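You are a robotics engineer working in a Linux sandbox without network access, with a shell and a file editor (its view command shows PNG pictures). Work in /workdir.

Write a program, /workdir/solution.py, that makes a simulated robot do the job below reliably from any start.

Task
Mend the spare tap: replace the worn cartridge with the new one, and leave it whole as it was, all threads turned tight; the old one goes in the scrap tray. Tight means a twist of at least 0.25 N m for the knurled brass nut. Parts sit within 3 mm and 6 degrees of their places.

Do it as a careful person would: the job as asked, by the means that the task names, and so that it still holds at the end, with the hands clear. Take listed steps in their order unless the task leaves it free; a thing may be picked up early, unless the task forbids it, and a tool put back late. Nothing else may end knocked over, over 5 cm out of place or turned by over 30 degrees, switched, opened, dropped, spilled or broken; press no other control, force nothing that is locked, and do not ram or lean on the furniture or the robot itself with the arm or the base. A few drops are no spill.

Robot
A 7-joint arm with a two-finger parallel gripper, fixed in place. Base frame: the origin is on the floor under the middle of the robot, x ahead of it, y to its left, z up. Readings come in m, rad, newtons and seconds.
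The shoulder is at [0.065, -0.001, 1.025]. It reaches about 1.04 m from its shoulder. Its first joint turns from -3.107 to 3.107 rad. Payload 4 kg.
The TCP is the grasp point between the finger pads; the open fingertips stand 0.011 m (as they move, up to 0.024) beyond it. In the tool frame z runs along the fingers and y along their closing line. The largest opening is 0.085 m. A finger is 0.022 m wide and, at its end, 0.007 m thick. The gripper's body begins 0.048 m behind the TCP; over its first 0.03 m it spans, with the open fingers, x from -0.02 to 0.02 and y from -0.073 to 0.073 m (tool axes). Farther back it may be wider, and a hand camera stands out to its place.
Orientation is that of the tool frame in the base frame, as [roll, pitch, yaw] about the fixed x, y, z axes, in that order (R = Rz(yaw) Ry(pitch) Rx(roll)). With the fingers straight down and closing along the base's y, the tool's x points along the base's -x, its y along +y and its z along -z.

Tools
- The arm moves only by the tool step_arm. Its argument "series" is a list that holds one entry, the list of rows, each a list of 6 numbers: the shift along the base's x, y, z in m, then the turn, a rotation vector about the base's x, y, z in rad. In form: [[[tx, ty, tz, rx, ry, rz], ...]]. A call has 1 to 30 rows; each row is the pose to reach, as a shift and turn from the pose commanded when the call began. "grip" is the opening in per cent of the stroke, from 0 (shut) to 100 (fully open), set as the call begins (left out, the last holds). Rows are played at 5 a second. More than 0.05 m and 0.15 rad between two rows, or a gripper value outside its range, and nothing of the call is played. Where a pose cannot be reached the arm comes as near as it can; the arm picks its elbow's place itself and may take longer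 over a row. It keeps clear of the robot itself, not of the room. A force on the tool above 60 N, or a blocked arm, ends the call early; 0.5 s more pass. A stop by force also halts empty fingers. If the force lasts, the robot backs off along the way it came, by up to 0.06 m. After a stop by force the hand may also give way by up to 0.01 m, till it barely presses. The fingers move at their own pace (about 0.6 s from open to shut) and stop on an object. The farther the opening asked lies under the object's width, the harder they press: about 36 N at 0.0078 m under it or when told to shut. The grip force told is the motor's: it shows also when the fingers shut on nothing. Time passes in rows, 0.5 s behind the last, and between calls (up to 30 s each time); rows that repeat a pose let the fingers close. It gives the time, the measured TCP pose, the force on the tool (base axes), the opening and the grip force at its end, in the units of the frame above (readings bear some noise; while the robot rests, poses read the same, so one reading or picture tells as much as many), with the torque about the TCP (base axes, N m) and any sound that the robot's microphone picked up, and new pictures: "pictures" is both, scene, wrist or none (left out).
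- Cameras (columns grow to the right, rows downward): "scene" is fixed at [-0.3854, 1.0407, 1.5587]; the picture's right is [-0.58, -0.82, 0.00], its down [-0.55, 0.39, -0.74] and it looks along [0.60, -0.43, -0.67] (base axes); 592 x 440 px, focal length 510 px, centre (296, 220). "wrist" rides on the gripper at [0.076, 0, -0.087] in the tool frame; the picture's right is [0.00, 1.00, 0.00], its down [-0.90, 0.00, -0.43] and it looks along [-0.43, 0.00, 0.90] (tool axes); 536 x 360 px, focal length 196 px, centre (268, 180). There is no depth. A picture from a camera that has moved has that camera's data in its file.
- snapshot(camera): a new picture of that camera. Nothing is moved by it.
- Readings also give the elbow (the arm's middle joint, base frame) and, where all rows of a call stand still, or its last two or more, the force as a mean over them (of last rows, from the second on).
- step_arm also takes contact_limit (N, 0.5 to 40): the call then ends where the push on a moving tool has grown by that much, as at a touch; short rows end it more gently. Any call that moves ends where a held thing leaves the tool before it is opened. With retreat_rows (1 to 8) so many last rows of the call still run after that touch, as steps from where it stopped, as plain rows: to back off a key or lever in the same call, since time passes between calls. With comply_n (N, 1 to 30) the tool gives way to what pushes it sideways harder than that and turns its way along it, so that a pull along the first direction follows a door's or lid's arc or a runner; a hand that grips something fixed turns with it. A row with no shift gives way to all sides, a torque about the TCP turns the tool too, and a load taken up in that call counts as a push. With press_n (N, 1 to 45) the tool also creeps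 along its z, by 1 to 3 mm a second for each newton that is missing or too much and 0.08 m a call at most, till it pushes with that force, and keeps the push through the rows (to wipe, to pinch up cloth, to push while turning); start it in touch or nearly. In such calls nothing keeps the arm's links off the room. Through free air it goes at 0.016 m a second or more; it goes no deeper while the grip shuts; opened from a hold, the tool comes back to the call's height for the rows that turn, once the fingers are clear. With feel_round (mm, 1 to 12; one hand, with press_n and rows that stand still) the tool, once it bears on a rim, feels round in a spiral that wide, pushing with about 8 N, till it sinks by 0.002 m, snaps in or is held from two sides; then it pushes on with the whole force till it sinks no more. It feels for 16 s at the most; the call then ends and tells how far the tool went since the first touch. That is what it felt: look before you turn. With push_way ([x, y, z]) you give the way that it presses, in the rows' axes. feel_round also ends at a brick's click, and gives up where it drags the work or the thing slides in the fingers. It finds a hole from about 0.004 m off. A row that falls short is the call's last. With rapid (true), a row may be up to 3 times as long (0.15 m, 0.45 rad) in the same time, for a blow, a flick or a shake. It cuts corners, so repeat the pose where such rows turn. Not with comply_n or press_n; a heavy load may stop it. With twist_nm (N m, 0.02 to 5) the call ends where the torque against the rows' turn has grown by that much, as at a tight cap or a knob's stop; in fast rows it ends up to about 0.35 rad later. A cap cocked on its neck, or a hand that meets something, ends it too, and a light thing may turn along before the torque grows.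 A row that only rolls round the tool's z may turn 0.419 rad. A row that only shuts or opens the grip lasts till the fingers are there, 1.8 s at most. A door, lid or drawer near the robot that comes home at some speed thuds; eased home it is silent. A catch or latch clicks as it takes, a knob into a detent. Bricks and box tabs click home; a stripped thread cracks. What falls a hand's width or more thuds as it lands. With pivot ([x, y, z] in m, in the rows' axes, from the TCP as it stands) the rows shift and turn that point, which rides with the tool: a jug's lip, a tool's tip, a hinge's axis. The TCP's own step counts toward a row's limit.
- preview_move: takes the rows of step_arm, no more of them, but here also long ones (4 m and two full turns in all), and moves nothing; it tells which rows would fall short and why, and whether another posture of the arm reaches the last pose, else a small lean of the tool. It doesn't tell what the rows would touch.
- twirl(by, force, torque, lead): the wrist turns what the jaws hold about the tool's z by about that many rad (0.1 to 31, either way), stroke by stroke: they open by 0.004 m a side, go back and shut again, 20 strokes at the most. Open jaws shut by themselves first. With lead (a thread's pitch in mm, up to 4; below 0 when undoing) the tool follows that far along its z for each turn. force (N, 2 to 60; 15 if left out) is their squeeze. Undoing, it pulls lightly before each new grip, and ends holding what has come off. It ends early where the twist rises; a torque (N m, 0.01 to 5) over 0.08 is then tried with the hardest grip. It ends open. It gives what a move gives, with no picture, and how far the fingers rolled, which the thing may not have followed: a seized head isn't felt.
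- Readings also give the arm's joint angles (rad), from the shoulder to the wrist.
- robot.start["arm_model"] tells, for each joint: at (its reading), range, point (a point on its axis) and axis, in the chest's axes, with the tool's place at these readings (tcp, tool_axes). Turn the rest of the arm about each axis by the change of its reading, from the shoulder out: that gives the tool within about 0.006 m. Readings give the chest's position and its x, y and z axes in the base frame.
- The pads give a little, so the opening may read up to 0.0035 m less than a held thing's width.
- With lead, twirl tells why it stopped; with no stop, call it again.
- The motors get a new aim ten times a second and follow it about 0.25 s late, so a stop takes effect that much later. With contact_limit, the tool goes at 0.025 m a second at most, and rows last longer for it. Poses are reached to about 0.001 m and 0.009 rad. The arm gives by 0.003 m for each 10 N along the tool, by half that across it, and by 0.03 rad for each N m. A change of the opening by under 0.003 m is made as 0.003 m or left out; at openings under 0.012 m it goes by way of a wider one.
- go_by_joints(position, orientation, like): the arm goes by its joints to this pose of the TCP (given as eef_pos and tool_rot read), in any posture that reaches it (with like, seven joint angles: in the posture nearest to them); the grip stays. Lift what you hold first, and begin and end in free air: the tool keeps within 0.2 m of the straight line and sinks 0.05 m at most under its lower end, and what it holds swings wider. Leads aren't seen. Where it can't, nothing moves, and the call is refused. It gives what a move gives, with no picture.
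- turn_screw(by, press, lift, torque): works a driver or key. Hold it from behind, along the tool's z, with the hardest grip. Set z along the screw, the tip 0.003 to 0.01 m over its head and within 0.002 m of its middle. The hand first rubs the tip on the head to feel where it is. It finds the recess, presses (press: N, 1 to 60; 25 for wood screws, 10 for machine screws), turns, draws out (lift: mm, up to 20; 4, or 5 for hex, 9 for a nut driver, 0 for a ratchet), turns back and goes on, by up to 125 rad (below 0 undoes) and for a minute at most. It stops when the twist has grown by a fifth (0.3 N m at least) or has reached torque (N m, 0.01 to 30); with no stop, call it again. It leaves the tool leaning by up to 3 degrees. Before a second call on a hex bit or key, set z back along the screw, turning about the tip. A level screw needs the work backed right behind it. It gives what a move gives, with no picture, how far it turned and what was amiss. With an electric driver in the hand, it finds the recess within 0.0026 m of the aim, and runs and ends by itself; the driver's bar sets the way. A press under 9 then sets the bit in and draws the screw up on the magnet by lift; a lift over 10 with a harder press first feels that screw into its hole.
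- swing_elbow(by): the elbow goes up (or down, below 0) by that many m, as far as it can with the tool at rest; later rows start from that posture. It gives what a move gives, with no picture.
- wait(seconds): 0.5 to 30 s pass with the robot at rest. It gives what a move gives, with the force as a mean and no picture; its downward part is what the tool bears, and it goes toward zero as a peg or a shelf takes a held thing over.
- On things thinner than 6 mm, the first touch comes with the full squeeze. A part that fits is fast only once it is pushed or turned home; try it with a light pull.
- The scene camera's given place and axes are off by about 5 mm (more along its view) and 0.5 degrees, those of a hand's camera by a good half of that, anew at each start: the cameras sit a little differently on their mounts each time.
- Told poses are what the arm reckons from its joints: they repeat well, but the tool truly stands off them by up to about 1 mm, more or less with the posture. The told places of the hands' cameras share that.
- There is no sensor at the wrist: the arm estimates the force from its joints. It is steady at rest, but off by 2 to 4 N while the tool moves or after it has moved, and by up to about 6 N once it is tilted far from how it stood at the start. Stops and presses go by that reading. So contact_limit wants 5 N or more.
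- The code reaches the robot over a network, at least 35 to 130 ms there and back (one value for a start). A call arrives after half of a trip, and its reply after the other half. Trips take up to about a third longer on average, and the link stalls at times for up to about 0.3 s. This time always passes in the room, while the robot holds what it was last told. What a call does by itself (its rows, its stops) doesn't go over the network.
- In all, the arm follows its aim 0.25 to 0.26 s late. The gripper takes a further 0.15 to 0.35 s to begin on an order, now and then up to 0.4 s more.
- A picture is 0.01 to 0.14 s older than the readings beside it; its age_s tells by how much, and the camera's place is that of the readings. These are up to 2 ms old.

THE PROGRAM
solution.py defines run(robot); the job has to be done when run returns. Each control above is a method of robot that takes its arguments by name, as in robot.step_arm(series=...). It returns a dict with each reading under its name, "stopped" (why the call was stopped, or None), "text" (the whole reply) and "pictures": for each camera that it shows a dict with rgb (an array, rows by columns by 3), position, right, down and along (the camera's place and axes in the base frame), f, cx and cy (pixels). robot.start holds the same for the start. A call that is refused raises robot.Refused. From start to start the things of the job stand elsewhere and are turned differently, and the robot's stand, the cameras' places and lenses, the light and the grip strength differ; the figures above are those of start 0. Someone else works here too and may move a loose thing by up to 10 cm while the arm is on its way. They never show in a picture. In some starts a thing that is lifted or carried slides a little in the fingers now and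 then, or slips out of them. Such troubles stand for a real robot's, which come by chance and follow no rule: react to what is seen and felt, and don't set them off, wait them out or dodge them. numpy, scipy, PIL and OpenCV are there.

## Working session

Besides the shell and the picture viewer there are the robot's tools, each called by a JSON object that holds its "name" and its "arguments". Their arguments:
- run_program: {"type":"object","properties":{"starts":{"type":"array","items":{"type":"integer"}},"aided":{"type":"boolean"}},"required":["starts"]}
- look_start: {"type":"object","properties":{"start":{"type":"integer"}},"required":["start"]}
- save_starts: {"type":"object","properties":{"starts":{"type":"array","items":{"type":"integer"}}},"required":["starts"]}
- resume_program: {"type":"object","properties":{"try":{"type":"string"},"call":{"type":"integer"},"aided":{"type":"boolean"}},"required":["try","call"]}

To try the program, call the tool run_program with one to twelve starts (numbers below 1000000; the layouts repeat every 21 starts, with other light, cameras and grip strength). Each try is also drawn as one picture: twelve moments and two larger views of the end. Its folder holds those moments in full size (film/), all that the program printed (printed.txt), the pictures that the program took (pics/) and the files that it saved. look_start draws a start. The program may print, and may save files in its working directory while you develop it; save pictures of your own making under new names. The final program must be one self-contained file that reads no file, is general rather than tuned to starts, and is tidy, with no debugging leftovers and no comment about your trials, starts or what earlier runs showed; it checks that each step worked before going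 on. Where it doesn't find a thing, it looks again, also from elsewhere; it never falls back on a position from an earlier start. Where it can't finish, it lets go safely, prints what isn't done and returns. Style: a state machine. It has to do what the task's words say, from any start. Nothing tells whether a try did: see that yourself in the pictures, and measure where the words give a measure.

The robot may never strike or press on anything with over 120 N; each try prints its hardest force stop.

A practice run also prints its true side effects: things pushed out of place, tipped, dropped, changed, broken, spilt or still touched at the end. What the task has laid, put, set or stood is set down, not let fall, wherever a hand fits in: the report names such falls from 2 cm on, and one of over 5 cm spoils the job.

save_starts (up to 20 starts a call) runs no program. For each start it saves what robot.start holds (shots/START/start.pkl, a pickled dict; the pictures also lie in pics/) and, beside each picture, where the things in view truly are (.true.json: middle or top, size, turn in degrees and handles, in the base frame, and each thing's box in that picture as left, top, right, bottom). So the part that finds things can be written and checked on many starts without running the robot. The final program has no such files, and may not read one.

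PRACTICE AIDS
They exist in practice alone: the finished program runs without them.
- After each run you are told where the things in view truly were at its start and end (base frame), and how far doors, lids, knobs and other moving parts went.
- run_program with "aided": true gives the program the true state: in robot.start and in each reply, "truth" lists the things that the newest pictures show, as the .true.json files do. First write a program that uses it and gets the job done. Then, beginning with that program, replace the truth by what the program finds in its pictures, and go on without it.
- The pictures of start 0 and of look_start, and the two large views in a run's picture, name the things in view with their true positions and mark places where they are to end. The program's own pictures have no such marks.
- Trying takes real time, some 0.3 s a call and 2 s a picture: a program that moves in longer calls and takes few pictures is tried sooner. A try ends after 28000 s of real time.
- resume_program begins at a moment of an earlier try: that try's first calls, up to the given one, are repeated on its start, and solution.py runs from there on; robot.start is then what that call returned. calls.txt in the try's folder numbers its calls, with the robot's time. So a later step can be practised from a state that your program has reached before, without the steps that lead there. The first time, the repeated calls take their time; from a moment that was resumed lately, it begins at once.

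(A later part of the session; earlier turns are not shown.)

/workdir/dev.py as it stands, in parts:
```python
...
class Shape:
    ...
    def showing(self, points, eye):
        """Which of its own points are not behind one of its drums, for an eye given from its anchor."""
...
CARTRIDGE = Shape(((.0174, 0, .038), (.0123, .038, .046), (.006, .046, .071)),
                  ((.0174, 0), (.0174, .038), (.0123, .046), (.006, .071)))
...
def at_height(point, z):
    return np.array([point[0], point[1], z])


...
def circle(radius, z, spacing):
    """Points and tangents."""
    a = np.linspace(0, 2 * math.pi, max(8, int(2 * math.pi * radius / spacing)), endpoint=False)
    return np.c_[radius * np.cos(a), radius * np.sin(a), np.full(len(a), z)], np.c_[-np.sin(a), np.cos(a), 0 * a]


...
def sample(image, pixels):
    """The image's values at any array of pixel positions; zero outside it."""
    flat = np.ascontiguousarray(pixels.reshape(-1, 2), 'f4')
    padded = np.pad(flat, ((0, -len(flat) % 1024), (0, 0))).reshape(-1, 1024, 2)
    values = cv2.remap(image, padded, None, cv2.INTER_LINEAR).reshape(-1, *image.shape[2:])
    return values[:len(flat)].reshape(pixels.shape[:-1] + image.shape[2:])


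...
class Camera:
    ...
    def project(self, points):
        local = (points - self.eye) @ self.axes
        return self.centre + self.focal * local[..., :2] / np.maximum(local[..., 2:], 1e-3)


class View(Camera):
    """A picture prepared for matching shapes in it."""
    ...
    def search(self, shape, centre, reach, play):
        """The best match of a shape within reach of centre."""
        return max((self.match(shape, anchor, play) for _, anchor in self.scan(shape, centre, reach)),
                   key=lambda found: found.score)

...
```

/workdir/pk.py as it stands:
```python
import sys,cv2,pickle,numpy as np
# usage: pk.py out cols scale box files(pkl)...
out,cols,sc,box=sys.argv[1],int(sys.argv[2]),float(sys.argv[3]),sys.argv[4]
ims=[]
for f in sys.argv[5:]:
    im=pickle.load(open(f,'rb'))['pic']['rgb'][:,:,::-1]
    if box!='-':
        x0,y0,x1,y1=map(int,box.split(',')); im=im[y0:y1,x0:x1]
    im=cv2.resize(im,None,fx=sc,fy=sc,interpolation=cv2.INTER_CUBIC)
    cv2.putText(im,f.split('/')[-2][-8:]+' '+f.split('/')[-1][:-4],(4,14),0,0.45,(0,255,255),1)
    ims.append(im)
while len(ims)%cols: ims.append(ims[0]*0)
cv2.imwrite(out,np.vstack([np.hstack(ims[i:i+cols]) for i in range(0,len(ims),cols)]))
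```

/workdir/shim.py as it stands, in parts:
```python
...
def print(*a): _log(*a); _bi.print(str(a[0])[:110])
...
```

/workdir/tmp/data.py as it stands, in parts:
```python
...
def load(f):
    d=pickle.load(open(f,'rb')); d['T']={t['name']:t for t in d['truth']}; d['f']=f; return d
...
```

```bash
cd /workdir; cp dev.py dev_v3.py; awk '/take_off worn/{p=1} p' runs/026_start65/log.txt | uniq | cut -c1-190 | head -70; ls runs/026_start65/*.pkl | tail -22
```

```text
[248.8] take_off worn cartridge (pic 15)
   search 0.015 0.53 0 z 0.7404
   tap [0.25, 0.4831] err [-1.2, 0.1] spout err -0.2 1
TAKE_OFF: the worn cartridge slipped out of the fingers
   at [0.2507, 0.483, 0.9709] 0.0324 2.1  []
    [([0.248, 0.474, 0.898], 33.0, 19)]
[264.2] recover worn cartridge (pic 16)
   search 0.015 0.35 0 z 0.7404
   search 0.015 0.43 0 z 0.7404
   tap [0.25, 0.4831] err [-1.1, 0.0] spout err -0.3 1
   search 0.005 0.29 4 z 0.8434
   rest worn cartridge 0.16 False 0.31 [0.369, 0.3824, 0.7416] 0.0 0 err [121.0, -91.6, -113.4] tilt 19 33.0 0.6
   rest worn cartridge 0.12 False 0.24 [0.1294, 0.4472, 0.7758] 0.0 0 err [-118.6, -26.8, -79.2] tilt 19 33.0 0.5
   grasp turn 1.4 lean 0 release 0 ease 0.001
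   rest worn cartridge 0.015 True 0.23 [0.3694, 0.3824, 0.7402] 0.0 0 err [121.4, -91.6, -114.8] tilt 19 33.0 1.3
   grasp turn 1.4 lean 0 release 0 ease 0.0
[278.0] pick_up worn cartridge (pic 19)
   grasp turn 1.4 lean 0 release 0 ease 0.0
   rest worn cartridge 0.015 True 0.26 [0.3697, 0.3816, 0.7382] 0.0 0 err [121.7, -92.4, -116.8] tilt 19 33.0 1.3
   grasp turn 1.4 lean 0 release 0 ease 0.001
PICK_UP: the fingers missed the worn cartridge
   at [0.3704, 0.3827, 0.7936] 0.0 20.8  []
    [([0.248, 0.474, 0.897], 33.0, 19)]
[291.1] recover worn cartridge (pic 20)
[294.9] pick_up worn cartridge (pic 20)
   grasp turn 1.4 lean 0 release 0 ease 0.001
   rest worn cartridge 0.015 True 0.14 [0.3871, 0.365, 0.7383] 1.6 64 err [139.1, -109.0, -116.7] tilt 19 33.0 1.3
   rest worn cartridge 0.16 False 0.3 [0.4093, 0.3993, 0.7422] 0.0 0 err [161.3, -74.7, -112.8] tilt 19 33.0 0.6
   rest worn cartridge 0.12 False 0.21 [0.2807, 0.4652, 0.7762] 0.0 0 err [32.7, -8.8, -78.8] tilt 19 33.0 0.5
   grasp turn -0.2 lean 0 release 0 ease 0.015
   rest worn cartridge 0.015 True 0.24 [0.4058, 0.4088, 0.7403] 0.0 0 err [157.8, -65.2, -114.7] tilt 19 33.0 0.9
   rest worn cartridge 0.16 False 0.28 [0.4609, 0.4052, 0.7418] 0.0 0 err [212.9, -68.8, -113.2] tilt 19 33.0 0.6
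   rest worn cartridge 0.12 False 0.0 [0.1079, 0.3531, 0.7758] 0.0 0 err [-140.1, -120.9, -79.2] tilt 19 33.0 0.5
   grasp turn 0.0 lean 0 release 0 ease 0.03
   rest worn cartridge 0.015 True 0.21 [0.4657, 0.4061, 0.7414] 0.0 0 err [217.7, -67.9, -113.6] tilt 19 33.0 1.3
   rest worn cartridge 0.16 False 0.37 [0.4231, 0.4924, 0.7419] 0.0 0 err [175.1, 18.4, -113.1] tilt 19 33.0 0.6
   rest worn cartridge 0.12 False 0.1 [0.1865, 0.4937, 0.7759] 0.0 0 err [-61.5, 19.7, -79.1] tilt 19 33.0 0.5
   grasp turn 0.0 lean 0 release 0 ease 0.007
   rest worn cartridge 0.015 True 0.23 [0.423, 0.5014, 0.7419] 0.0 0 err [175.0, 27.4, -113.1] tilt 19 33.0 1.2
   rest worn cartridge 0.16 False 0.22 [0.4071, 0.4101, 0.7415] 0.0 0 err [159.1, -63.9, -113.5] tilt 19 33.0 0.5
   rest worn cartridge 0.12 False 0.31 [0.1268, 0.445, 0.7757] 0.0 0 err [-121.2, -29.0, -79.3] tilt 19 33.0 0.4
   grasp turn 2.0 lean 0 release 0 ease 0.001
   rest worn cartridge 0.015 True 0.24 [0.1258, 0.44, 0.7756] 1.6 119 err [-122.2, -34.0, -79.4] tilt 19 33.0 1.1
   rest worn cartridge 0.16 False 0.0 [0.2427, 0.4654, 0.7422] 0.0 0 err [-5.3, -8.6, -112.8] tilt 19 33.0 0.6
   rest worn cartridge 0.12 False 0.23 [0.2293, 0.4654, 0.776] 0.0 0 err [-18.7, -8.6, -79.0] tilt 19 33.0 0.5
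   rest worn cartridge 0.16 True 0.27 [0.0503, 0.3457, 0.7423] 1.6 135 err [-197.7, -128.3, -112.7] tilt 19 33.0 9.1
   rest worn cartridge 0.12 True 0.27 [0.2342, 0.4561, 0.7761] 1.6 96 err [-13.8, -17.9, -78.9] tilt 19 33.0 6.9
   grasp turn -2.67 lean -0.37 release -0.37 ease -0.071
   rest worn cartridge 0.015 True 0.21 [0.2167, 0.4649, 0.7753] 1.6 -172 err [-32.3, -10.1, -78.7] tilt 18 34.0 0.9
   rest worn cartridge 0.16 False 0.22 [0.3961, 0.4056, 0.7417] 0.0 0 err [148.1, -69.4, -112.3] tilt 18 34.0 0.6
   rest worn cartridge 0.12 False 0.2 [0.1472, 0.4437, 0.7758] 0.0 0 err [-100.8, -31.3, -78.2] tilt 18 34.0 0.4
   rest worn cartridge 0.16 True 0.29 [0.0944, 0.3074, 0.7415] 1.6 143 err [-153.6, -167.6, -112.5] tilt 18 34.0 9.5
   rest worn cartridge 0.12 True 0.32 [0.1526, 0.4891, 0.7762] 1.6 -77 err [-95.4, 14.1, -77.8] tilt 18 34.0 7.2
   grasp turn 0.41 lean -0.18 release -0.18 ease -0.002
   rest worn cartridge 0.015 True 0.12 [0.1676, 0.4765, 0.7762] 1.6 12 err [-80.4, 1.5, -77.8] tilt 18 34.0 0.9
   rest worn cartridge 0.16 False 0.14 [0.0679, 0.6238, 0.742] 0.0 0 err [-180.1, 148.8, -112.0] tilt 18 34.0 0.5
   rest worn cartridge 0.12 False 0.26 [0.2937, 0.445, 0.7763] 0.0 0 err [45.7, -30.0, -77.7] tilt 18 34.0 0.3
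   grasp turn -1.4 lean 0 release 0 ease -0.009
   rest worn cartridge 0.015 True 0.23 [0.286, 0.4315, 0.7766] 1.6 104 err [38.0, -43.5, -77.4] tilt 18 34.0 1.3
   rest worn cartridge 0.16 False 0.22 [0.3982, 0.4058, 0.742] 0.0 0 err [150.2, -69.2, -112.0] tilt 18 34.0 0.4
   rest worn cartridge 0.12 False 0.21 [0.2121, 0.464, 0.7756] 0.0 0 err [-35.9, -11.0, -78.4] tilt 18 34.0 0.5
   rest worn cartridge 0.16 True 0.22 [0.352, 0.501, 0.742] 1.6 -164 err [104.0, 26.0, -112.0] tilt 18 34.0 8.8
   rest worn cartridge 0.12 True 0.26 [0.2135, 0.4636, 0.7763] 1.6 33 err [-34.5, -11.4, -77.7] tilt 18 34.0 7.4
PICK_UP: the worn cartridge is not to be seen
[419.9] give_up worn cartridge (pic 36)
[438.2] leave worn cartridge (pic 36)
Not done: the new cartridge is not home on the tap; the washer is not home on the tap; the nut is not home on the tap; the dome is not home on the tap; the lever is not home on the tap; the 
runs/026_start65/014_set_down_washer.pkl
runs/026_start65/015_take_off_worn.pkl
runs/026_start65/016_recover_worn.pkl
runs/026_start65/017_recover_worn.pkl
runs/026_start65/018_recover_worn.pkl
runs/026_start65/019_pick_up_worn.pkl
runs/026_start65/020_pick_up_worn.pkl
runs/026_start65/021_pick_up_worn.pkl
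runs/026_start65/022_pick_up_worn.pkl
runs/026_start65/023_pick_up_worn.pkl
runs/026_start65/024_pick_up_worn.pkl
runs/026_start65/025_pick_up_worn.pkl
runs/026_start65/026_pick_up_worn.pkl
runs/026_start65/027_pick_up_worn.pkl
runs/026_start65/028_pick_up_worn.pkl
runs/026_start65/029_pick_up_worn.pkl
runs/026_start65/030_pick_up_worn.pkl
runs/026_start65/031_pick_up_worn.pkl
runs/026_start65/032_pick_up_worn.pkl
runs/026_start65/033_pick_up_worn.pkl
runs/026_start65/034_pick_up_worn.pkl
runs/026_start65/035_pick_up_worn.pkl
```

View /workdir/runs/026_start65/film.png

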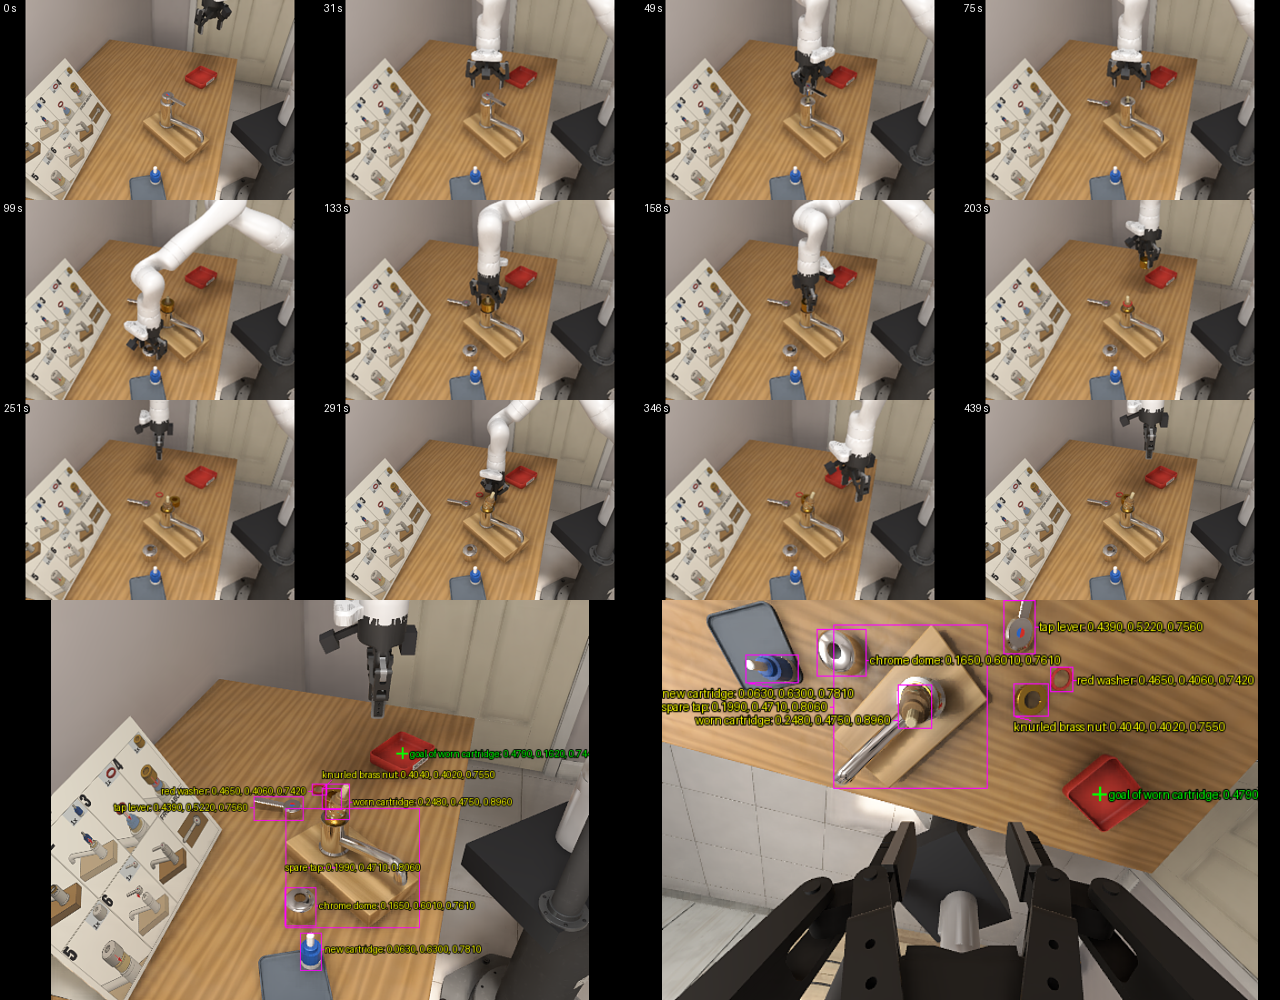

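```bash
cd /workdir && python3 pk.py tmp/m.png 2 3 170,60,370,260 runs/026_start65/015_take_off_worn.pkl runs/026_start65/016_recover_worn.pkl; for r in 67 69; do echo == $r; grep -n -B6 -A22 "slipped" runs/026_start$r/log.txt | uniq | cut -c1-170 | head -75; done
```

```text
== 67
68-   grasp turn 0.0 lean 0.3 release 0.3 ease 0.03
69-   rest new cartridge 0.015 False 0.39 [-0.03, 0.7168, 0.7441] 0.0 0 err [1.0, 0.8, -0.9] tilt 0 135.0 0.1
70-   grasp turn 0.0 lean 0.3 release 0.3 ease 0.03
71-[316.8] set_down new cartridge (pic 21)
72-   spot [0.18, 0.66, 0.74] radius 0.671 edge 0.312 tall 0.164 turn -0.5 ease 0.027
73-   hold 0.61 d [-0.6, -0.3, 0.0] [-0.2, -0.0] err [0.6, 0.8, 0.2] tilt 0
74:SET_DOWN: the new cartridge slipped out of the fingers
75-   at [0.1786, 0.6583, 0.817] 0.0121 35.2 stopped in row 3: the held thing left the tool; th []
76-    [([0.18, 0.661, 0.776], 87.0, 0)]
77-[327.3] recover new cartridge (pic 22)
78-   rest new cartridge 0.16 False 0.34 [0.1811, 0.6617, 0.741] 0.0 0 err [1.1, 0.7, 1.0] tilt 0 87.0 0.2
79-   rest new cartridge 0.12 False 0.0 [0.1924, 0.3746, 0.7762] 0.0 0 err [12.4, -286.4, 36.2] tilt 0 87.0 0.2
80-   grasp turn 0.0 lean 0 release 0 ease 0.03
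81-   rest new cartridge 0.015 True 0.46 [0.1808, 0.6612, 0.7397] 0.0 0 err [0.8, 0.2, -0.3] tilt 0 87.0 1.3
82-   grasp turn 0.0 lean 0 release 0 ease 0.03
83-[339.7] pick_up new cartridge (pic 24)
84-   grasp turn 0.0 lean 0 release 0 ease 0.03
85-   rest new cartridge 0.015 True 0.45 [0.1808, 0.6607, 0.7392] 0.0 0 err [0.8, -0.3, -0.8] tilt 0 87.0 1.0
86-   grasp turn 0.0 lean 0 release 0 ease 0.03
87-[357.4] fit new cartridge (pic 25)
88-   search 0.015 0.65 1 z 0.7399
89-   tap [0.351, 0.4807] err [-0.2, 0.6] spout err -0.1 0
90-   hold 0.58 d [0.9, 0.5, -0.8] [-0.0, 0.0] err [-0.7, -0.2, -0.3] tilt 0
91-   lowered, excess 0.7 gap 0.0347 35.0 F [-1.4, -1.8, 0.8]
92-[368.8] inspect new cartridge (pic 26)
93-   search 0.015 0.54 0 z 0.7403
94-   search 0.015 0.54 0 z 0.7403
95-   search 0.015 0.5 0 z 0.7406
96-   tap [0.3508, 0.4804] err [-0.5, 0.4] spout err -0.2 1
== 69
22-   search 0.015 0.45 0 z 0.74
23-   tap [0.4052, 0.5803] err [0.1, -0.3] spout err -0.7 5
24-      ['heard: pop']  [0.4051, 0.5802, 0.9264]
25-[49.2] set_down lever (pic 8)
26-   spot [0.54, 0.465, 0.74] radius 0.668 edge 0.326 tall 0.305 turn 0.0 ease 0.03
27-   hold 0.59 d [0.3, 0.3, -0.5] [0.9, -0.5] err [0.1, 0.6, -0.3] tilt 0
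28:SET_DOWN: the lever slipped out of the fingers
29-   at [0.5394, 0.465, 0.9705] 0.0336 0.0  ['heard: thud']
30-    [([0.562, 0.487, 0.795], -148.0, 147)]
31-[56.2] recover lever (pic 9)
32-   rest lever 0.16 False 0.32 [0.5423, 0.5088, 0.742] 0.0 26 err [-27.7, -16.2, 10.0] tilt 176 -150.0 0.3
33-   rest lever 0.12 False 0.09 [0.3237, 0.6257, 0.776] 0.0 109 err [-246.3, 100.7, 44.0] tilt 176 -150.0 0.3
34-   grasp turn -1.0 lean 0 release 0 ease 0.015
35-   rest lever 0.015 True 0.54 [0.5425, 0.5081, 0.741] 3.1 33 err [-27.5, -16.9, 9.0] tilt 176 -150.0 2.6
36-   grasp turn -1.79 lean -0.37 release 1.2 ease 0.03
37-[64.3] take_off dome (pic 11)
38-   search 0.015 0.49 0 z 0.7393
39-   tap [0.405, 0.5805] err [-0.1, -0.1] spout err -0.8 4
40-      ['heard: pop']  [0.4051, 0.5802, 0.9354]
41-[84.6] set_down dome (pic 12)
42-   spot [0.48, 0.45, 0.74] radius 0.616 edge 0.273 tall 0.328 turn 0.27 ease 0.025
43-   hold 0.6 d [1.4, 0.1, -1.2] [0.9, -0.0] err [0.6, 0.7, -1.4] tilt 0
44-   lowered, excess 1.7 gap 0.056 33.0 F [-0.4, -1.0, 0.9]
45-[99.4] take_off nut (pic 13)
46-   search 0.015 0.62 1 z 0.7402
47-   tap [0.4045, 0.5808] err [-0.6, 0.2] spout err -0.9 3
48-[112.0] unscrew nut (pic 14)
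49-   roll 5.4 126.9 j -0.813 2.517 [0.4045, 0.5807, 0.8879] [0.2, -0.3, 3.6] 0.01 0.0487
50-   roll 5.4 144.1 j -1.047 2.649 [0.404, 0.5803, 0.8879] [-3.6, -0.3, 0.7] 0.03 0.0487
--
168-   lowered, excess 13.5 gap 0.0435 32.1 F [1.3, 1.0, 4.3]
169-[696.2] pick_up lever (pic 38)
170-   grasp turn 2.37 lean 0 release 0 ease 0.03
171-      ['out of reach, approached as far as the arm can: row 15 (row 15: joint 4 at its end (1 is at the shoulder); short by 0.002 m and 0.07 rad)']  [0.6536, 0.2955, 
172-   rest lever 0.015 True 0.43 [0.6544, 0.3085, 0.7398] 0.0 134 err [1.2, -1.5, -0.2] tilt 0 -46.0 3.2
173-   grasp turn 1.85 lean 0 release 0 ease 0.03
174:PICK_UP: the lever slipped out of the fingers
175-   at [0.6538, 0.308, 0.8401] 0.0444 0.0  []
176-    [([0.637, 0.316, 0.764], -44.0, 15)]
177-[727.6] recover lever (pic 39)
178-   rest lever 0.16 False 0.53 [0.6623, 0.2823, 0.7416] 0.0 129 err [0.6, -0.5, 1.6] tilt 0 -52.0 0.4
179-   grasp turn 1.81 lean 0 release 0 ease 0.03
180-   rest lever 0.015 True 0.41 [0.6621, 0.2825, 0.7412] 0.0 128 err [0.4, -0.3, 1.2] tilt 0 -52.0 3.2
181-   grasp turn 1.8 lean 0 release 0 ease 0.03
182-[741.2] pick_up lever (pic 41)
183-   grasp turn 1.8 lean 0 release 0 ease 0.03
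184-   rest lever 0.015 True 0.42 [0.6622, 0.2824, 0.7406] 0.0 128 err [0.5, -0.4, 0.6] tilt 0 -52.0 3.2
185-   grasp turn 1.8 lean 0 release 0 ease 0.03
186-[761.5] fit lever (pic 42)
187-   search 0.015 0.44 1 z 0.7396
188-   tap [0.4061, 0.5802] err [1.0, 0.5] spout err -0.7 4
189-   hold 0.56 d [-0.6, 0.1, -1.3] [3.0, -1.4] err [-1.2, 0.5, -5.7] tilt 2
190-   lowered, excess 1.4 gap 0.0441 33.1 F [-1.7, 2.2, 1.5]
191-[773.1] press lever (pic 43)
192-      ['heard: snap'] 21 [0.4058, 0.5803, 0.9501]
193-[786.1] inspect lever (pic 43)
194-   search 0.015 0.47 1 z 0.7406
195-   search 0.015 0.47 1 z 0.7395
196-   search 0.015 0.3 20 z 0.7385
```

View /workdir/tmp/m.png

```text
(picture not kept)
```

```bash
cd /workdir && for r in 68 73 75; do echo == $r; grep -B6 -A12 "^felt" runs/026_start$r/log.txt | uniq | cut -c1-250 | head -30; done; grep -h twirl runs/026_start*/log.txt | cut -c1-150 | head -40
```

```text
== 68
   grasp turn 0.0 lean 0 release 0 ease 0.03
[587.7] fit dome (pic 31)
   search 0.015 0.6 0 z 0.7405
   tap [0.2877, 0.4018] err [-0.4, 0.3] spout err -0.1 3
   hold 0.43 d [1.5, -0.2, -2.4] [0.7, -0.0] err [-0.5, -0.4, -1.2] tilt 0
   lowered, excess 29.3 gap 0.056 28.3 F [0.1, -0.2, 0.7]
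felt 605.0 [0.2895, 0.4002, 0.8945][-0.7, 0.1, 2.1] mean force: [-0.99, -0.65, 3.76] the tool went since the first touch: [0.0002, -0.0007, -0.0288] stopped in row 5: it sank and bears again, or is held from two sides; the commanded pose is now the m
[606.2] press dome (pic 32)
      ['heard: snap'] 15 [0.288, 0.4032, 0.9245]
[615.4] inspect dome (pic 32)
   search 0.015 0.44 1 z 0.7402
   search 0.015 0.45 0 z 0.7396
   search 0.015 0.1 9 z 0.7399
   tap [0.2876, 0.4014] err [-0.6, -0.1] spout err -0.2 4
   search 0.005 0.38 1 z 0.8575
   TRUE [0.858, 0.901] tilt 0 yaw-tap 1
[617.0] pick_up lever (pic 33)
   grasp turn 0.02 lean 0 release 0 ease 0.03
   rest lever 0.015 False 0.42 [0.4048, 0.5096, 0.74] 0.0 59 err [0.3, -1.0, -0.0] tilt 0 -121.0 0.1
== 73
   grasp turn 1.0 lean 0 release 0 ease 0.03
[570.6] fit dome (pic 30)
   search 0.015 0.58 0 z 0.7401
   tap [0.5208, 0.4196] err [-0.3, 0.5] spout err -0.8 3
   hold 0.51 d [0.6, 0.3, -1.0] [0.7, -0.0] err [1.0, 0.2, 0.5] tilt 0
   lowered, excess 4.3 gap 0.0547 29.3 F [1.8, -1.0, 1.6]
felt 590.5 [0.5211, 0.4175, 0.8997][2.5, 1.6, 0.9] mean force: [1.61, -2.16, 8.01] the tool went since the first touch: [-0.0001, -0.001, 0.0002] stopped in row 5: it sank and bears again, or is held from two sides; the commanded pose is now the meas
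FIT: the dome stays 4 mm above its seat
[592.3] fit dome (pic 31)
   search 0.015 0.55 0 z 0.7403
   tap [0.5211, 0.4195] err [-0.1, 0.4] spout err -0.9 3
   hold 0.53 d [0.4, 0.1, 4.2] [0.8, -0.0] err [0.4, 0.4, 0.4] tilt 0
   lowered, excess -0.1 gap 0.0547 30.0 F [-0.3, 0.2, 2.9]
[606.2] press dome (pic 32)
      ['heard: snap'] 21 [0.5217, 0.4204, 0.9247]
[618.7] inspect dome (pic 32)
   search 0.015 0.53 0 z 0.7398
   search 0.015 0.5 0 z 0.7389
   search 0.015 0.11 8 z 0.7397
== 75
   grasp turn -0.01 lean 0 release 0 ease 0.03
[622.1] fit lever (pic 35)
   search 0.015 0.52 1 z 0.7396
   tap [0.4817, 0.5177] err [0.9, 1.4] spout err -0.6 4
   hold 0.47 d [-0.2, 0.2, -1.8] [0.1, 0.5] err [0.9, 0.8, -1.7] tilt 0
   lowered, excess 13.6 gap 0.0439 28.8 F [-1.0, 0.0, 2.2]
felt 635.7 [0.4803, 0.5176, 0.9268][-0.2, 1.0, 1.7] mean force: [-1.85, -0.22, 4.35] the tool went since the first touch: [-0.0011, -0.0003, -0.0123] stopped in row 5: it sank and bears again, or is held from two sides; the commanded pose is now the 
[636.8] press lever (pic 36)
      ['heard: snap'] 21 [0.4815, 0.518, 0.9506]
[649.8] inspect lever (pic 36)
   search 0.015 0.44 1 z 0.7406
   search 0.015 0.44 1 z 0.7394
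   search 0.015 0.3 19 z 0.7394
   tap [0.4807, 0.5171] err [-0.1, 0.8] spout err -0.7 5
   search 0.005 0.5 0 z 0.9018
   TRUE [0.901, 0.934] tilt 0 yaw-tap 0
[651.3] leave lever (pic 37)
The tap is mended.
   twirl (5, 0.35) 1.257 555.1 ['fingers rolled: 1.257', 'strokes: 3'] [0.3107, 0.5237, 0.8857] [0.15, 0.11, 0.07]
   twirl (1, 0.35) 0.017 578.4 ['fingers rolled: 0.017', 'strokes: 2'] [0.3116, 0.5225, 0.8873] [-0.16, 0.3, -0.05]
   twirl (5, 0.35) 1.257 513.6 ['fingers rolled: 1.257', 'strokes: 3'] [0.3726, 0.4886, 0.8854] [0.21, -0.05, 0.06]
   twirl (1, 0.35) 0.017 536.6 ['fingers rolled: 0.017', 'strokes: 2'] [0.3717, 0.4893, 0.8871] [-0.06, -0.08, 0.06]
   twirl (5, 0.35) 1.518 534.5 ['fingers rolled: 1.518', 'strokes: 3'] [0.3511, 0.4796, 0.8853] [0.43, -0.27, 0.16]
   twirl (1, 0.35) 0.017 549.0 ['fingers rolled: 0.017', 'strokes: 2'] [0.3503, 0.4803, 0.8862] [0.2, -0.16, 0.04]
   twirl (5, 0.35) 1.623 541.2 ['fingers rolled: 1.623', 'strokes: 3'] [0.2877, 0.4016, 0.8863] [-0.08, 0.13, 0.13]
   twirl (1, 0.35) 0.017 556.8 ['fingers rolled: 0.017', 'strokes: 2'] [0.2881, 0.4014, 0.8851] [-0.09, 0.11, 0.27]
   twirl (5, 0.35) 1.571 541.5 ['fingers rolled: 1.571', 'strokes: 4'] [0.4048, 0.5798, 0.8867] [-0.22, -0.06, 0.13]
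   twirl (1, 0.35) 0.017 557.2 ['fingers rolled: 0.017', 'strokes: 2'] [0.4054, 0.5807, 0.8859] [-0.1, 0.21, 0.05]
   twirl (5, 0.35) 1.169 519.7 ['fingers rolled: 1.169', 'strokes: 3'] [0.3999, 0.5034, 0.8859] [0.14, 0.06, -0.05]
   twirl (1, 0.35) 0.017 541.0 ['fingers rolled: 0.017', 'strokes: 2'] [0.3997, 0.5033, 0.8865] [0.21, 0.15, -0.02]
   twirl (5, 0.35) 1.518 472.8 ['fingers rolled: 1.518', 'strokes: 3'] [0.3796, 0.3104, 0.8856] [0.21, -0.26, 0.0]
   twirl (1, 0.35) 0.017 486.4 ['fingers rolled: 0.017', 'strokes: 2'] [0.3791, 0.3106, 0.8854] [0.22, -0.24, -0.01]
   twirl (5, 0.35) 1.868 468.4 ['fingers rolled: 1.868', 'strokes: 3'] [0.3545, 0.3518, 0.8859] [-0.51, -0.23, -0.04]
   twirl (1, 0.35) 0.0 484.1 ['fingers rolled: 0.0', 'strokes: 2'] [0.3545, 0.3537, 0.8859] [-0.23, -0.29, 0.04]
   twirl (5, 0.35) 1.169 516.0 ['fingers rolled: 1.169', 'strokes: 3'] [0.5203, 0.4186, 0.8852] [-0.26, 0.15, 0.02]
   twirl (1, 0.35) 0.017 539.3 ['fingers rolled: 0.017', 'strokes: 2'] [0.5211, 0.4185, 0.8874] [-0.33, -0.12, -0.08]
   twirl (5, 0.35) 1.169 518.0 ['fingers rolled: 1.169', 'strokes: 3'] [0.2589, 0.5822, 0.8856] [-0.18, 0.05, -0.03]
   twirl (1, 0.35) 0.017 539.4 ['fingers rolled: 0.017', 'strokes: 2'] [0.2583, 0.5829, 0.8845] [0.24, -0.03, -0.03]
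   twirl (5, 0.35) 1.78 532.7 ['fingers rolled: 1.78', 'strokes: 4'] [0.4802, 0.5177, 0.8853] [0.14, 0.02, -0.02]
   twirl (1, 0.35) 0.017 548.4 ['fingers rolled: 0.017', 'strokes: 2'] [0.48, 0.5176, 0.8862] [0.05, 0.06, 0.21]
```

```bash
cd /workdir && cat > tmp/t11.py <<'EOF'
import sys,glob,pickle; sys.path.insert(0,'.')
from dev import *
rows=[]
for run in sorted(glob.glob('runs/02[06]_start*'))+sorted(glob.glob('runs/019_*')):
    out=[]
    for f in sorted(glob.glob(run+'/*_scrap_worn.pkl'))[-1:]+sorted(glob.glob(run+'/*_take_off_worn.pkl'))[:1]:
        d=pickle.load(open(f,'rb')); T={t['name']:t for t in d['truth'] or []}
        t=T.get('worn cartridge')
        if not t or d['load']: continue
        v=View(d['pic'],d['mount'],d['balance'])
        foot=at_height(np.array(t['centre']),t['foot_top_z'][0])
        m=v.search(CARTRIDGE,foot,.004,.002)
        rgb=cv2.GaussianBlur(d['pic']['rgb'].astype('f4'),(0,0),.7); L=np.log(rgb+4)+d['balance'].astype('f4')
        s=''
        for r,z in((.003,.071),(.006,.058),(.015,.038),(.009,.046)):
            p=circle(r,z,r/2)[0]; p=p[CARTRIDGE.showing(p,v.eye-m.point)]
            if not len(p): s+=' | --'; continue
            c=np.median(sample(L,v.project(m.point+p)),0); s+=' | %.2f %.2f %.1f'%(c[0]-c[1],c[1]-c[2],c[1])
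        print(run[-9:],f.split('_')[-2][:3],'%.2f'%m.score,s)
EOF
python3 tmp/t11.py
```

```text
0_start42 scr 0.56  | 0.10 0.24 5.2 | 0.25 0.34 4.3 | 0.28 0.38 4.5 | 0.23 0.42 4.6
0_start42 off 0.58  | 0.10 0.24 5.2 | 0.13 0.27 4.9 | 0.26 0.38 4.7 | 0.26 0.40 4.7
0_start49 scr 0.51  | 0.07 0.24 4.9 | 0.23 0.39 3.9 | 0.27 0.35 4.2 | 0.25 0.40 4.3
0_start49 off 0.50  | 0.07 0.24 4.9 | 0.09 0.25 4.8 | 0.24 0.36 4.3 | 0.25 0.41 4.4
0_start51 scr 0.42  | 0.10 0.25 4.9 | 0.25 0.39 4.1 | 0.29 0.35 4.2 | 0.27 0.40 4.2
0_start51 off 0.42  | 0.09 0.24 5.0 | 0.12 0.27 4.9 | 0.26 0.37 4.4 | 0.26 0.40 4.5
0_start52 scr 0.49  | 0.10 0.26 5.1 | 0.21 0.34 4.3 | 0.27 0.38 4.4 | 0.28 0.44 4.4
0_start52 off 0.50  | 0.10 0.25 5.2 | 0.13 0.28 5.1 | 0.27 0.38 4.6 | 0.28 0.43 4.7
0_start53 scr 0.50  | 0.07 0.24 5.1 | 0.22 0.35 4.2 | 0.25 0.35 4.4 | 0.25 0.39 4.4
0_start53 off 0.49  | 0.08 0.24 4.9 | 0.13 0.25 4.7 | 0.22 0.36 4.4 | 0.21 0.39 4.4
0_start55 scr 0.52  | 0.08 0.24 4.9 | 0.20 0.33 4.1 | 0.26 0.36 4.3 | 0.25 0.39 4.4
0_start55 off 0.50  | 0.07 0.25 4.9 | 0.14 0.25 4.6 | 0.26 0.36 4.5 | 0.26 0.40 4.5
0_start56 scr 0.52  | 0.09 0.26 5.0 | 0.24 0.39 4.2 | 0.28 0.36 4.3 | 0.25 0.39 4.4
0_start56 off 0.52  | 0.08 0.24 5.0 | 0.15 0.31 4.6 | 0.25 0.35 4.3 | 0.26 0.39 4.4
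0_start57 scr 0.56  | 0.09 0.27 5.0 | 0.17 0.38 4.4 | 0.27 0.34 4.3 | 0.26 0.45 4.4
0_start57 off 0.53  | 0.09 0.26 5.1 | 0.09 0.28 5.0 | 0.26 0.39 4.5 | 0.25 0.44 4.6
0_start58 scr 0.58  | 0.08 0.24 5.0 | 0.19 0.29 4.3 | 0.25 0.35 4.2 | 0.26 0.42 4.3
0_start58 off 0.54  | 0.07 0.22 5.3 | 0.05 0.25 5.3 | 0.24 0.36 4.7 | 0.22 0.42 4.8
0_start60 scr 0.51  | 0.09 0.22 5.0 | 0.17 0.32 4.3 | 0.26 0.36 4.4 | 0.25 0.39 4.4
0_start60 off 0.49  | 0.07 0.22 4.9 | 0.09 0.22 4.8 | 0.26 0.36 4.3 | 0.23 0.40 4.4
0_start61 scr 0.51  | 0.08 0.25 5.1 | 0.23 0.38 4.2 | 0.28 0.35 4.4 | 0.25 0.42 4.5
0_start61 off 0.47  | 0.08 0.24 5.1 | 0.10 0.25 5.1 | 0.24 0.37 4.6 | 0.26 0.39 4.6
0_start62 scr 0.46  | 0.09 0.25 4.8 | 0.24 0.43 4.0 | 0.26 0.35 4.3 | 0.26 0.40 4.4
0_start62 off 0.55  | 0.08 0.22 5.0 | 0.15 0.26 4.7 | 0.26 0.37 4.5 | 0.25 0.41 4.5
6_start63 scr 0.50  | 0.08 0.22 5.2 | 0.20 0.31 4.4 | 0.26 0.35 4.5 | 0.25 0.39 4.6
6_start63 off 0.54  | 0.08 0.22 5.3 | 0.12 0.26 5.1 | 0.24 0.35 4.7 | 0.25 0.40 4.8
6_start65 off 0.50  | 0.10 0.27 5.0 | 0.17 0.33 4.8 | 0.27 0.40 4.4 | 0.29 0.43 4.5
6_start66 scr 0.49  | 0.08 0.24 5.1 | 0.18 0.34 4.4 | 0.29 0.35 4.5 | 0.25 0.39 4.6
6_start66 off 0.51  | 0.08 0.22 5.2 | 0.11 0.26 5.0 | 0.26 0.36 4.6 | 0.25 0.38 4.7
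6_start67 scr 0.51  | 0.09 0.27 5.0 | 0.23 0.40 4.2 | 0.26 0.39 4.4 | 0.24 0.44 4.4
6_start67 off 0.57  | 0.09 0.27 5.0 | 0.12 0.29 4.8 | 0.25 0.40 4.4 | 0.26 0.43 4.5
6_start68 scr 0.46  | 0.08 0.25 4.9 | 0.18 0.37 4.2 | 0.29 0.37 4.2 | 0.26 0.41 4.3
6_start68 off 0.43  | 0.07 0.26 5.0 | 0.11 0.27 4.9 | 0.25 0.40 4.4 | 0.25 0.43 4.5
6_start69 scr 0.55  | 0.09 0.27 5.2 | 0.18 0.38 4.4 | 0.26 0.36 4.6 | 0.25 0.40 4.7
6_start69 off 0.57  | 0.09 0.27 5.3 | 0.17 0.33 4.9 | 0.25 0.36 4.7 | 0.27 0.41 4.8
6_start70 scr 0.49  | 0.10 0.23 5.2 | 0.26 0.37 4.4 | 0.27 0.39 4.6 | 0.26 0.43 4.6
6_start70 off 0.47  | 0.09 0.23 5.3 | 0.07 0.23 5.4 | 0.28 0.41 4.8 | 0.27 0.44 4.8
6_start71 scr 0.51  | 0.10 0.28 5.0 | 0.22 0.35 4.3 | 0.27 0.39 4.4 | 0.26 0.44 4.5
6_start71 off 0.52  | 0.08 0.25 5.2 | 0.16 0.33 4.9 | 0.27 0.39 4.6 | 0.27 0.43 4.6
6_start72 scr 0.51  | 0.10 0.24 5.1 | 0.29 0.35 4.2 | 0.30 0.33 4.6 | 0.26 0.38 4.7
6_start72 off 0.58  | 0.09 0.22 5.2 | 0.12 0.27 5.0 | 0.26 0.37 4.7 | 0.26 0.38 4.7
6_start73 scr 0.55  | 0.10 0.27 4.9 | 0.28 0.38 3.9 | 0.25 0.37 4.3 | 0.26 0.40 4.4
6_start73 off 0.58  | 0.09 0.24 5.0 | 0.14 0.32 4.7 | 0.24 0.37 4.4 | 0.26 0.41 4.5
6_start74 scr 0.51  | 0.07 0.25 5.1 | 0.21 0.36 4.2 | 0.27 0.33 4.4 | 0.24 0.39 4.5
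6_start74 off 0.46  | 0.08 0.25 5.0 | 0.11 0.27 4.9 | 0.24 0.39 4.5 | 0.21 0.38 4.6
6_start75 scr 0.56  | 0.10 0.26 5.0 | 0.19 0.33 4.2 | 0.29 0.37 4.3 | 0.26 0.44 4.4
6_start75 off 0.58  | 0.09 0.25 5.1 | 0.10 0.26 4.9 | 0.26 0.40 4.5 | 0.25 0.40 4.5
9_start23 off 0.55  | 0.08 0.25 5.0 | 0.11 0.28 4.9 | 0.24 0.38 4.5 | 0.25 0.43 4.5
9_start25 off 0.55  | 0.08 0.25 5.1 | 0.14 0.30 4.7 | 0.24 0.38 4.5 | 0.25 0.42 4.5
9_start27 off 0.54  | 0.09 0.25 5.1 | 0.15 0.28 4.8 | 0.26 0.38 4.6 | 0.27 0.43 4.6
9_start29 off 0.55  | 0.07 0.22 5.1 | 0.11 0.28 4.8 | 0.23 0.36 4.5 | 0.24 0.39 4.6
```

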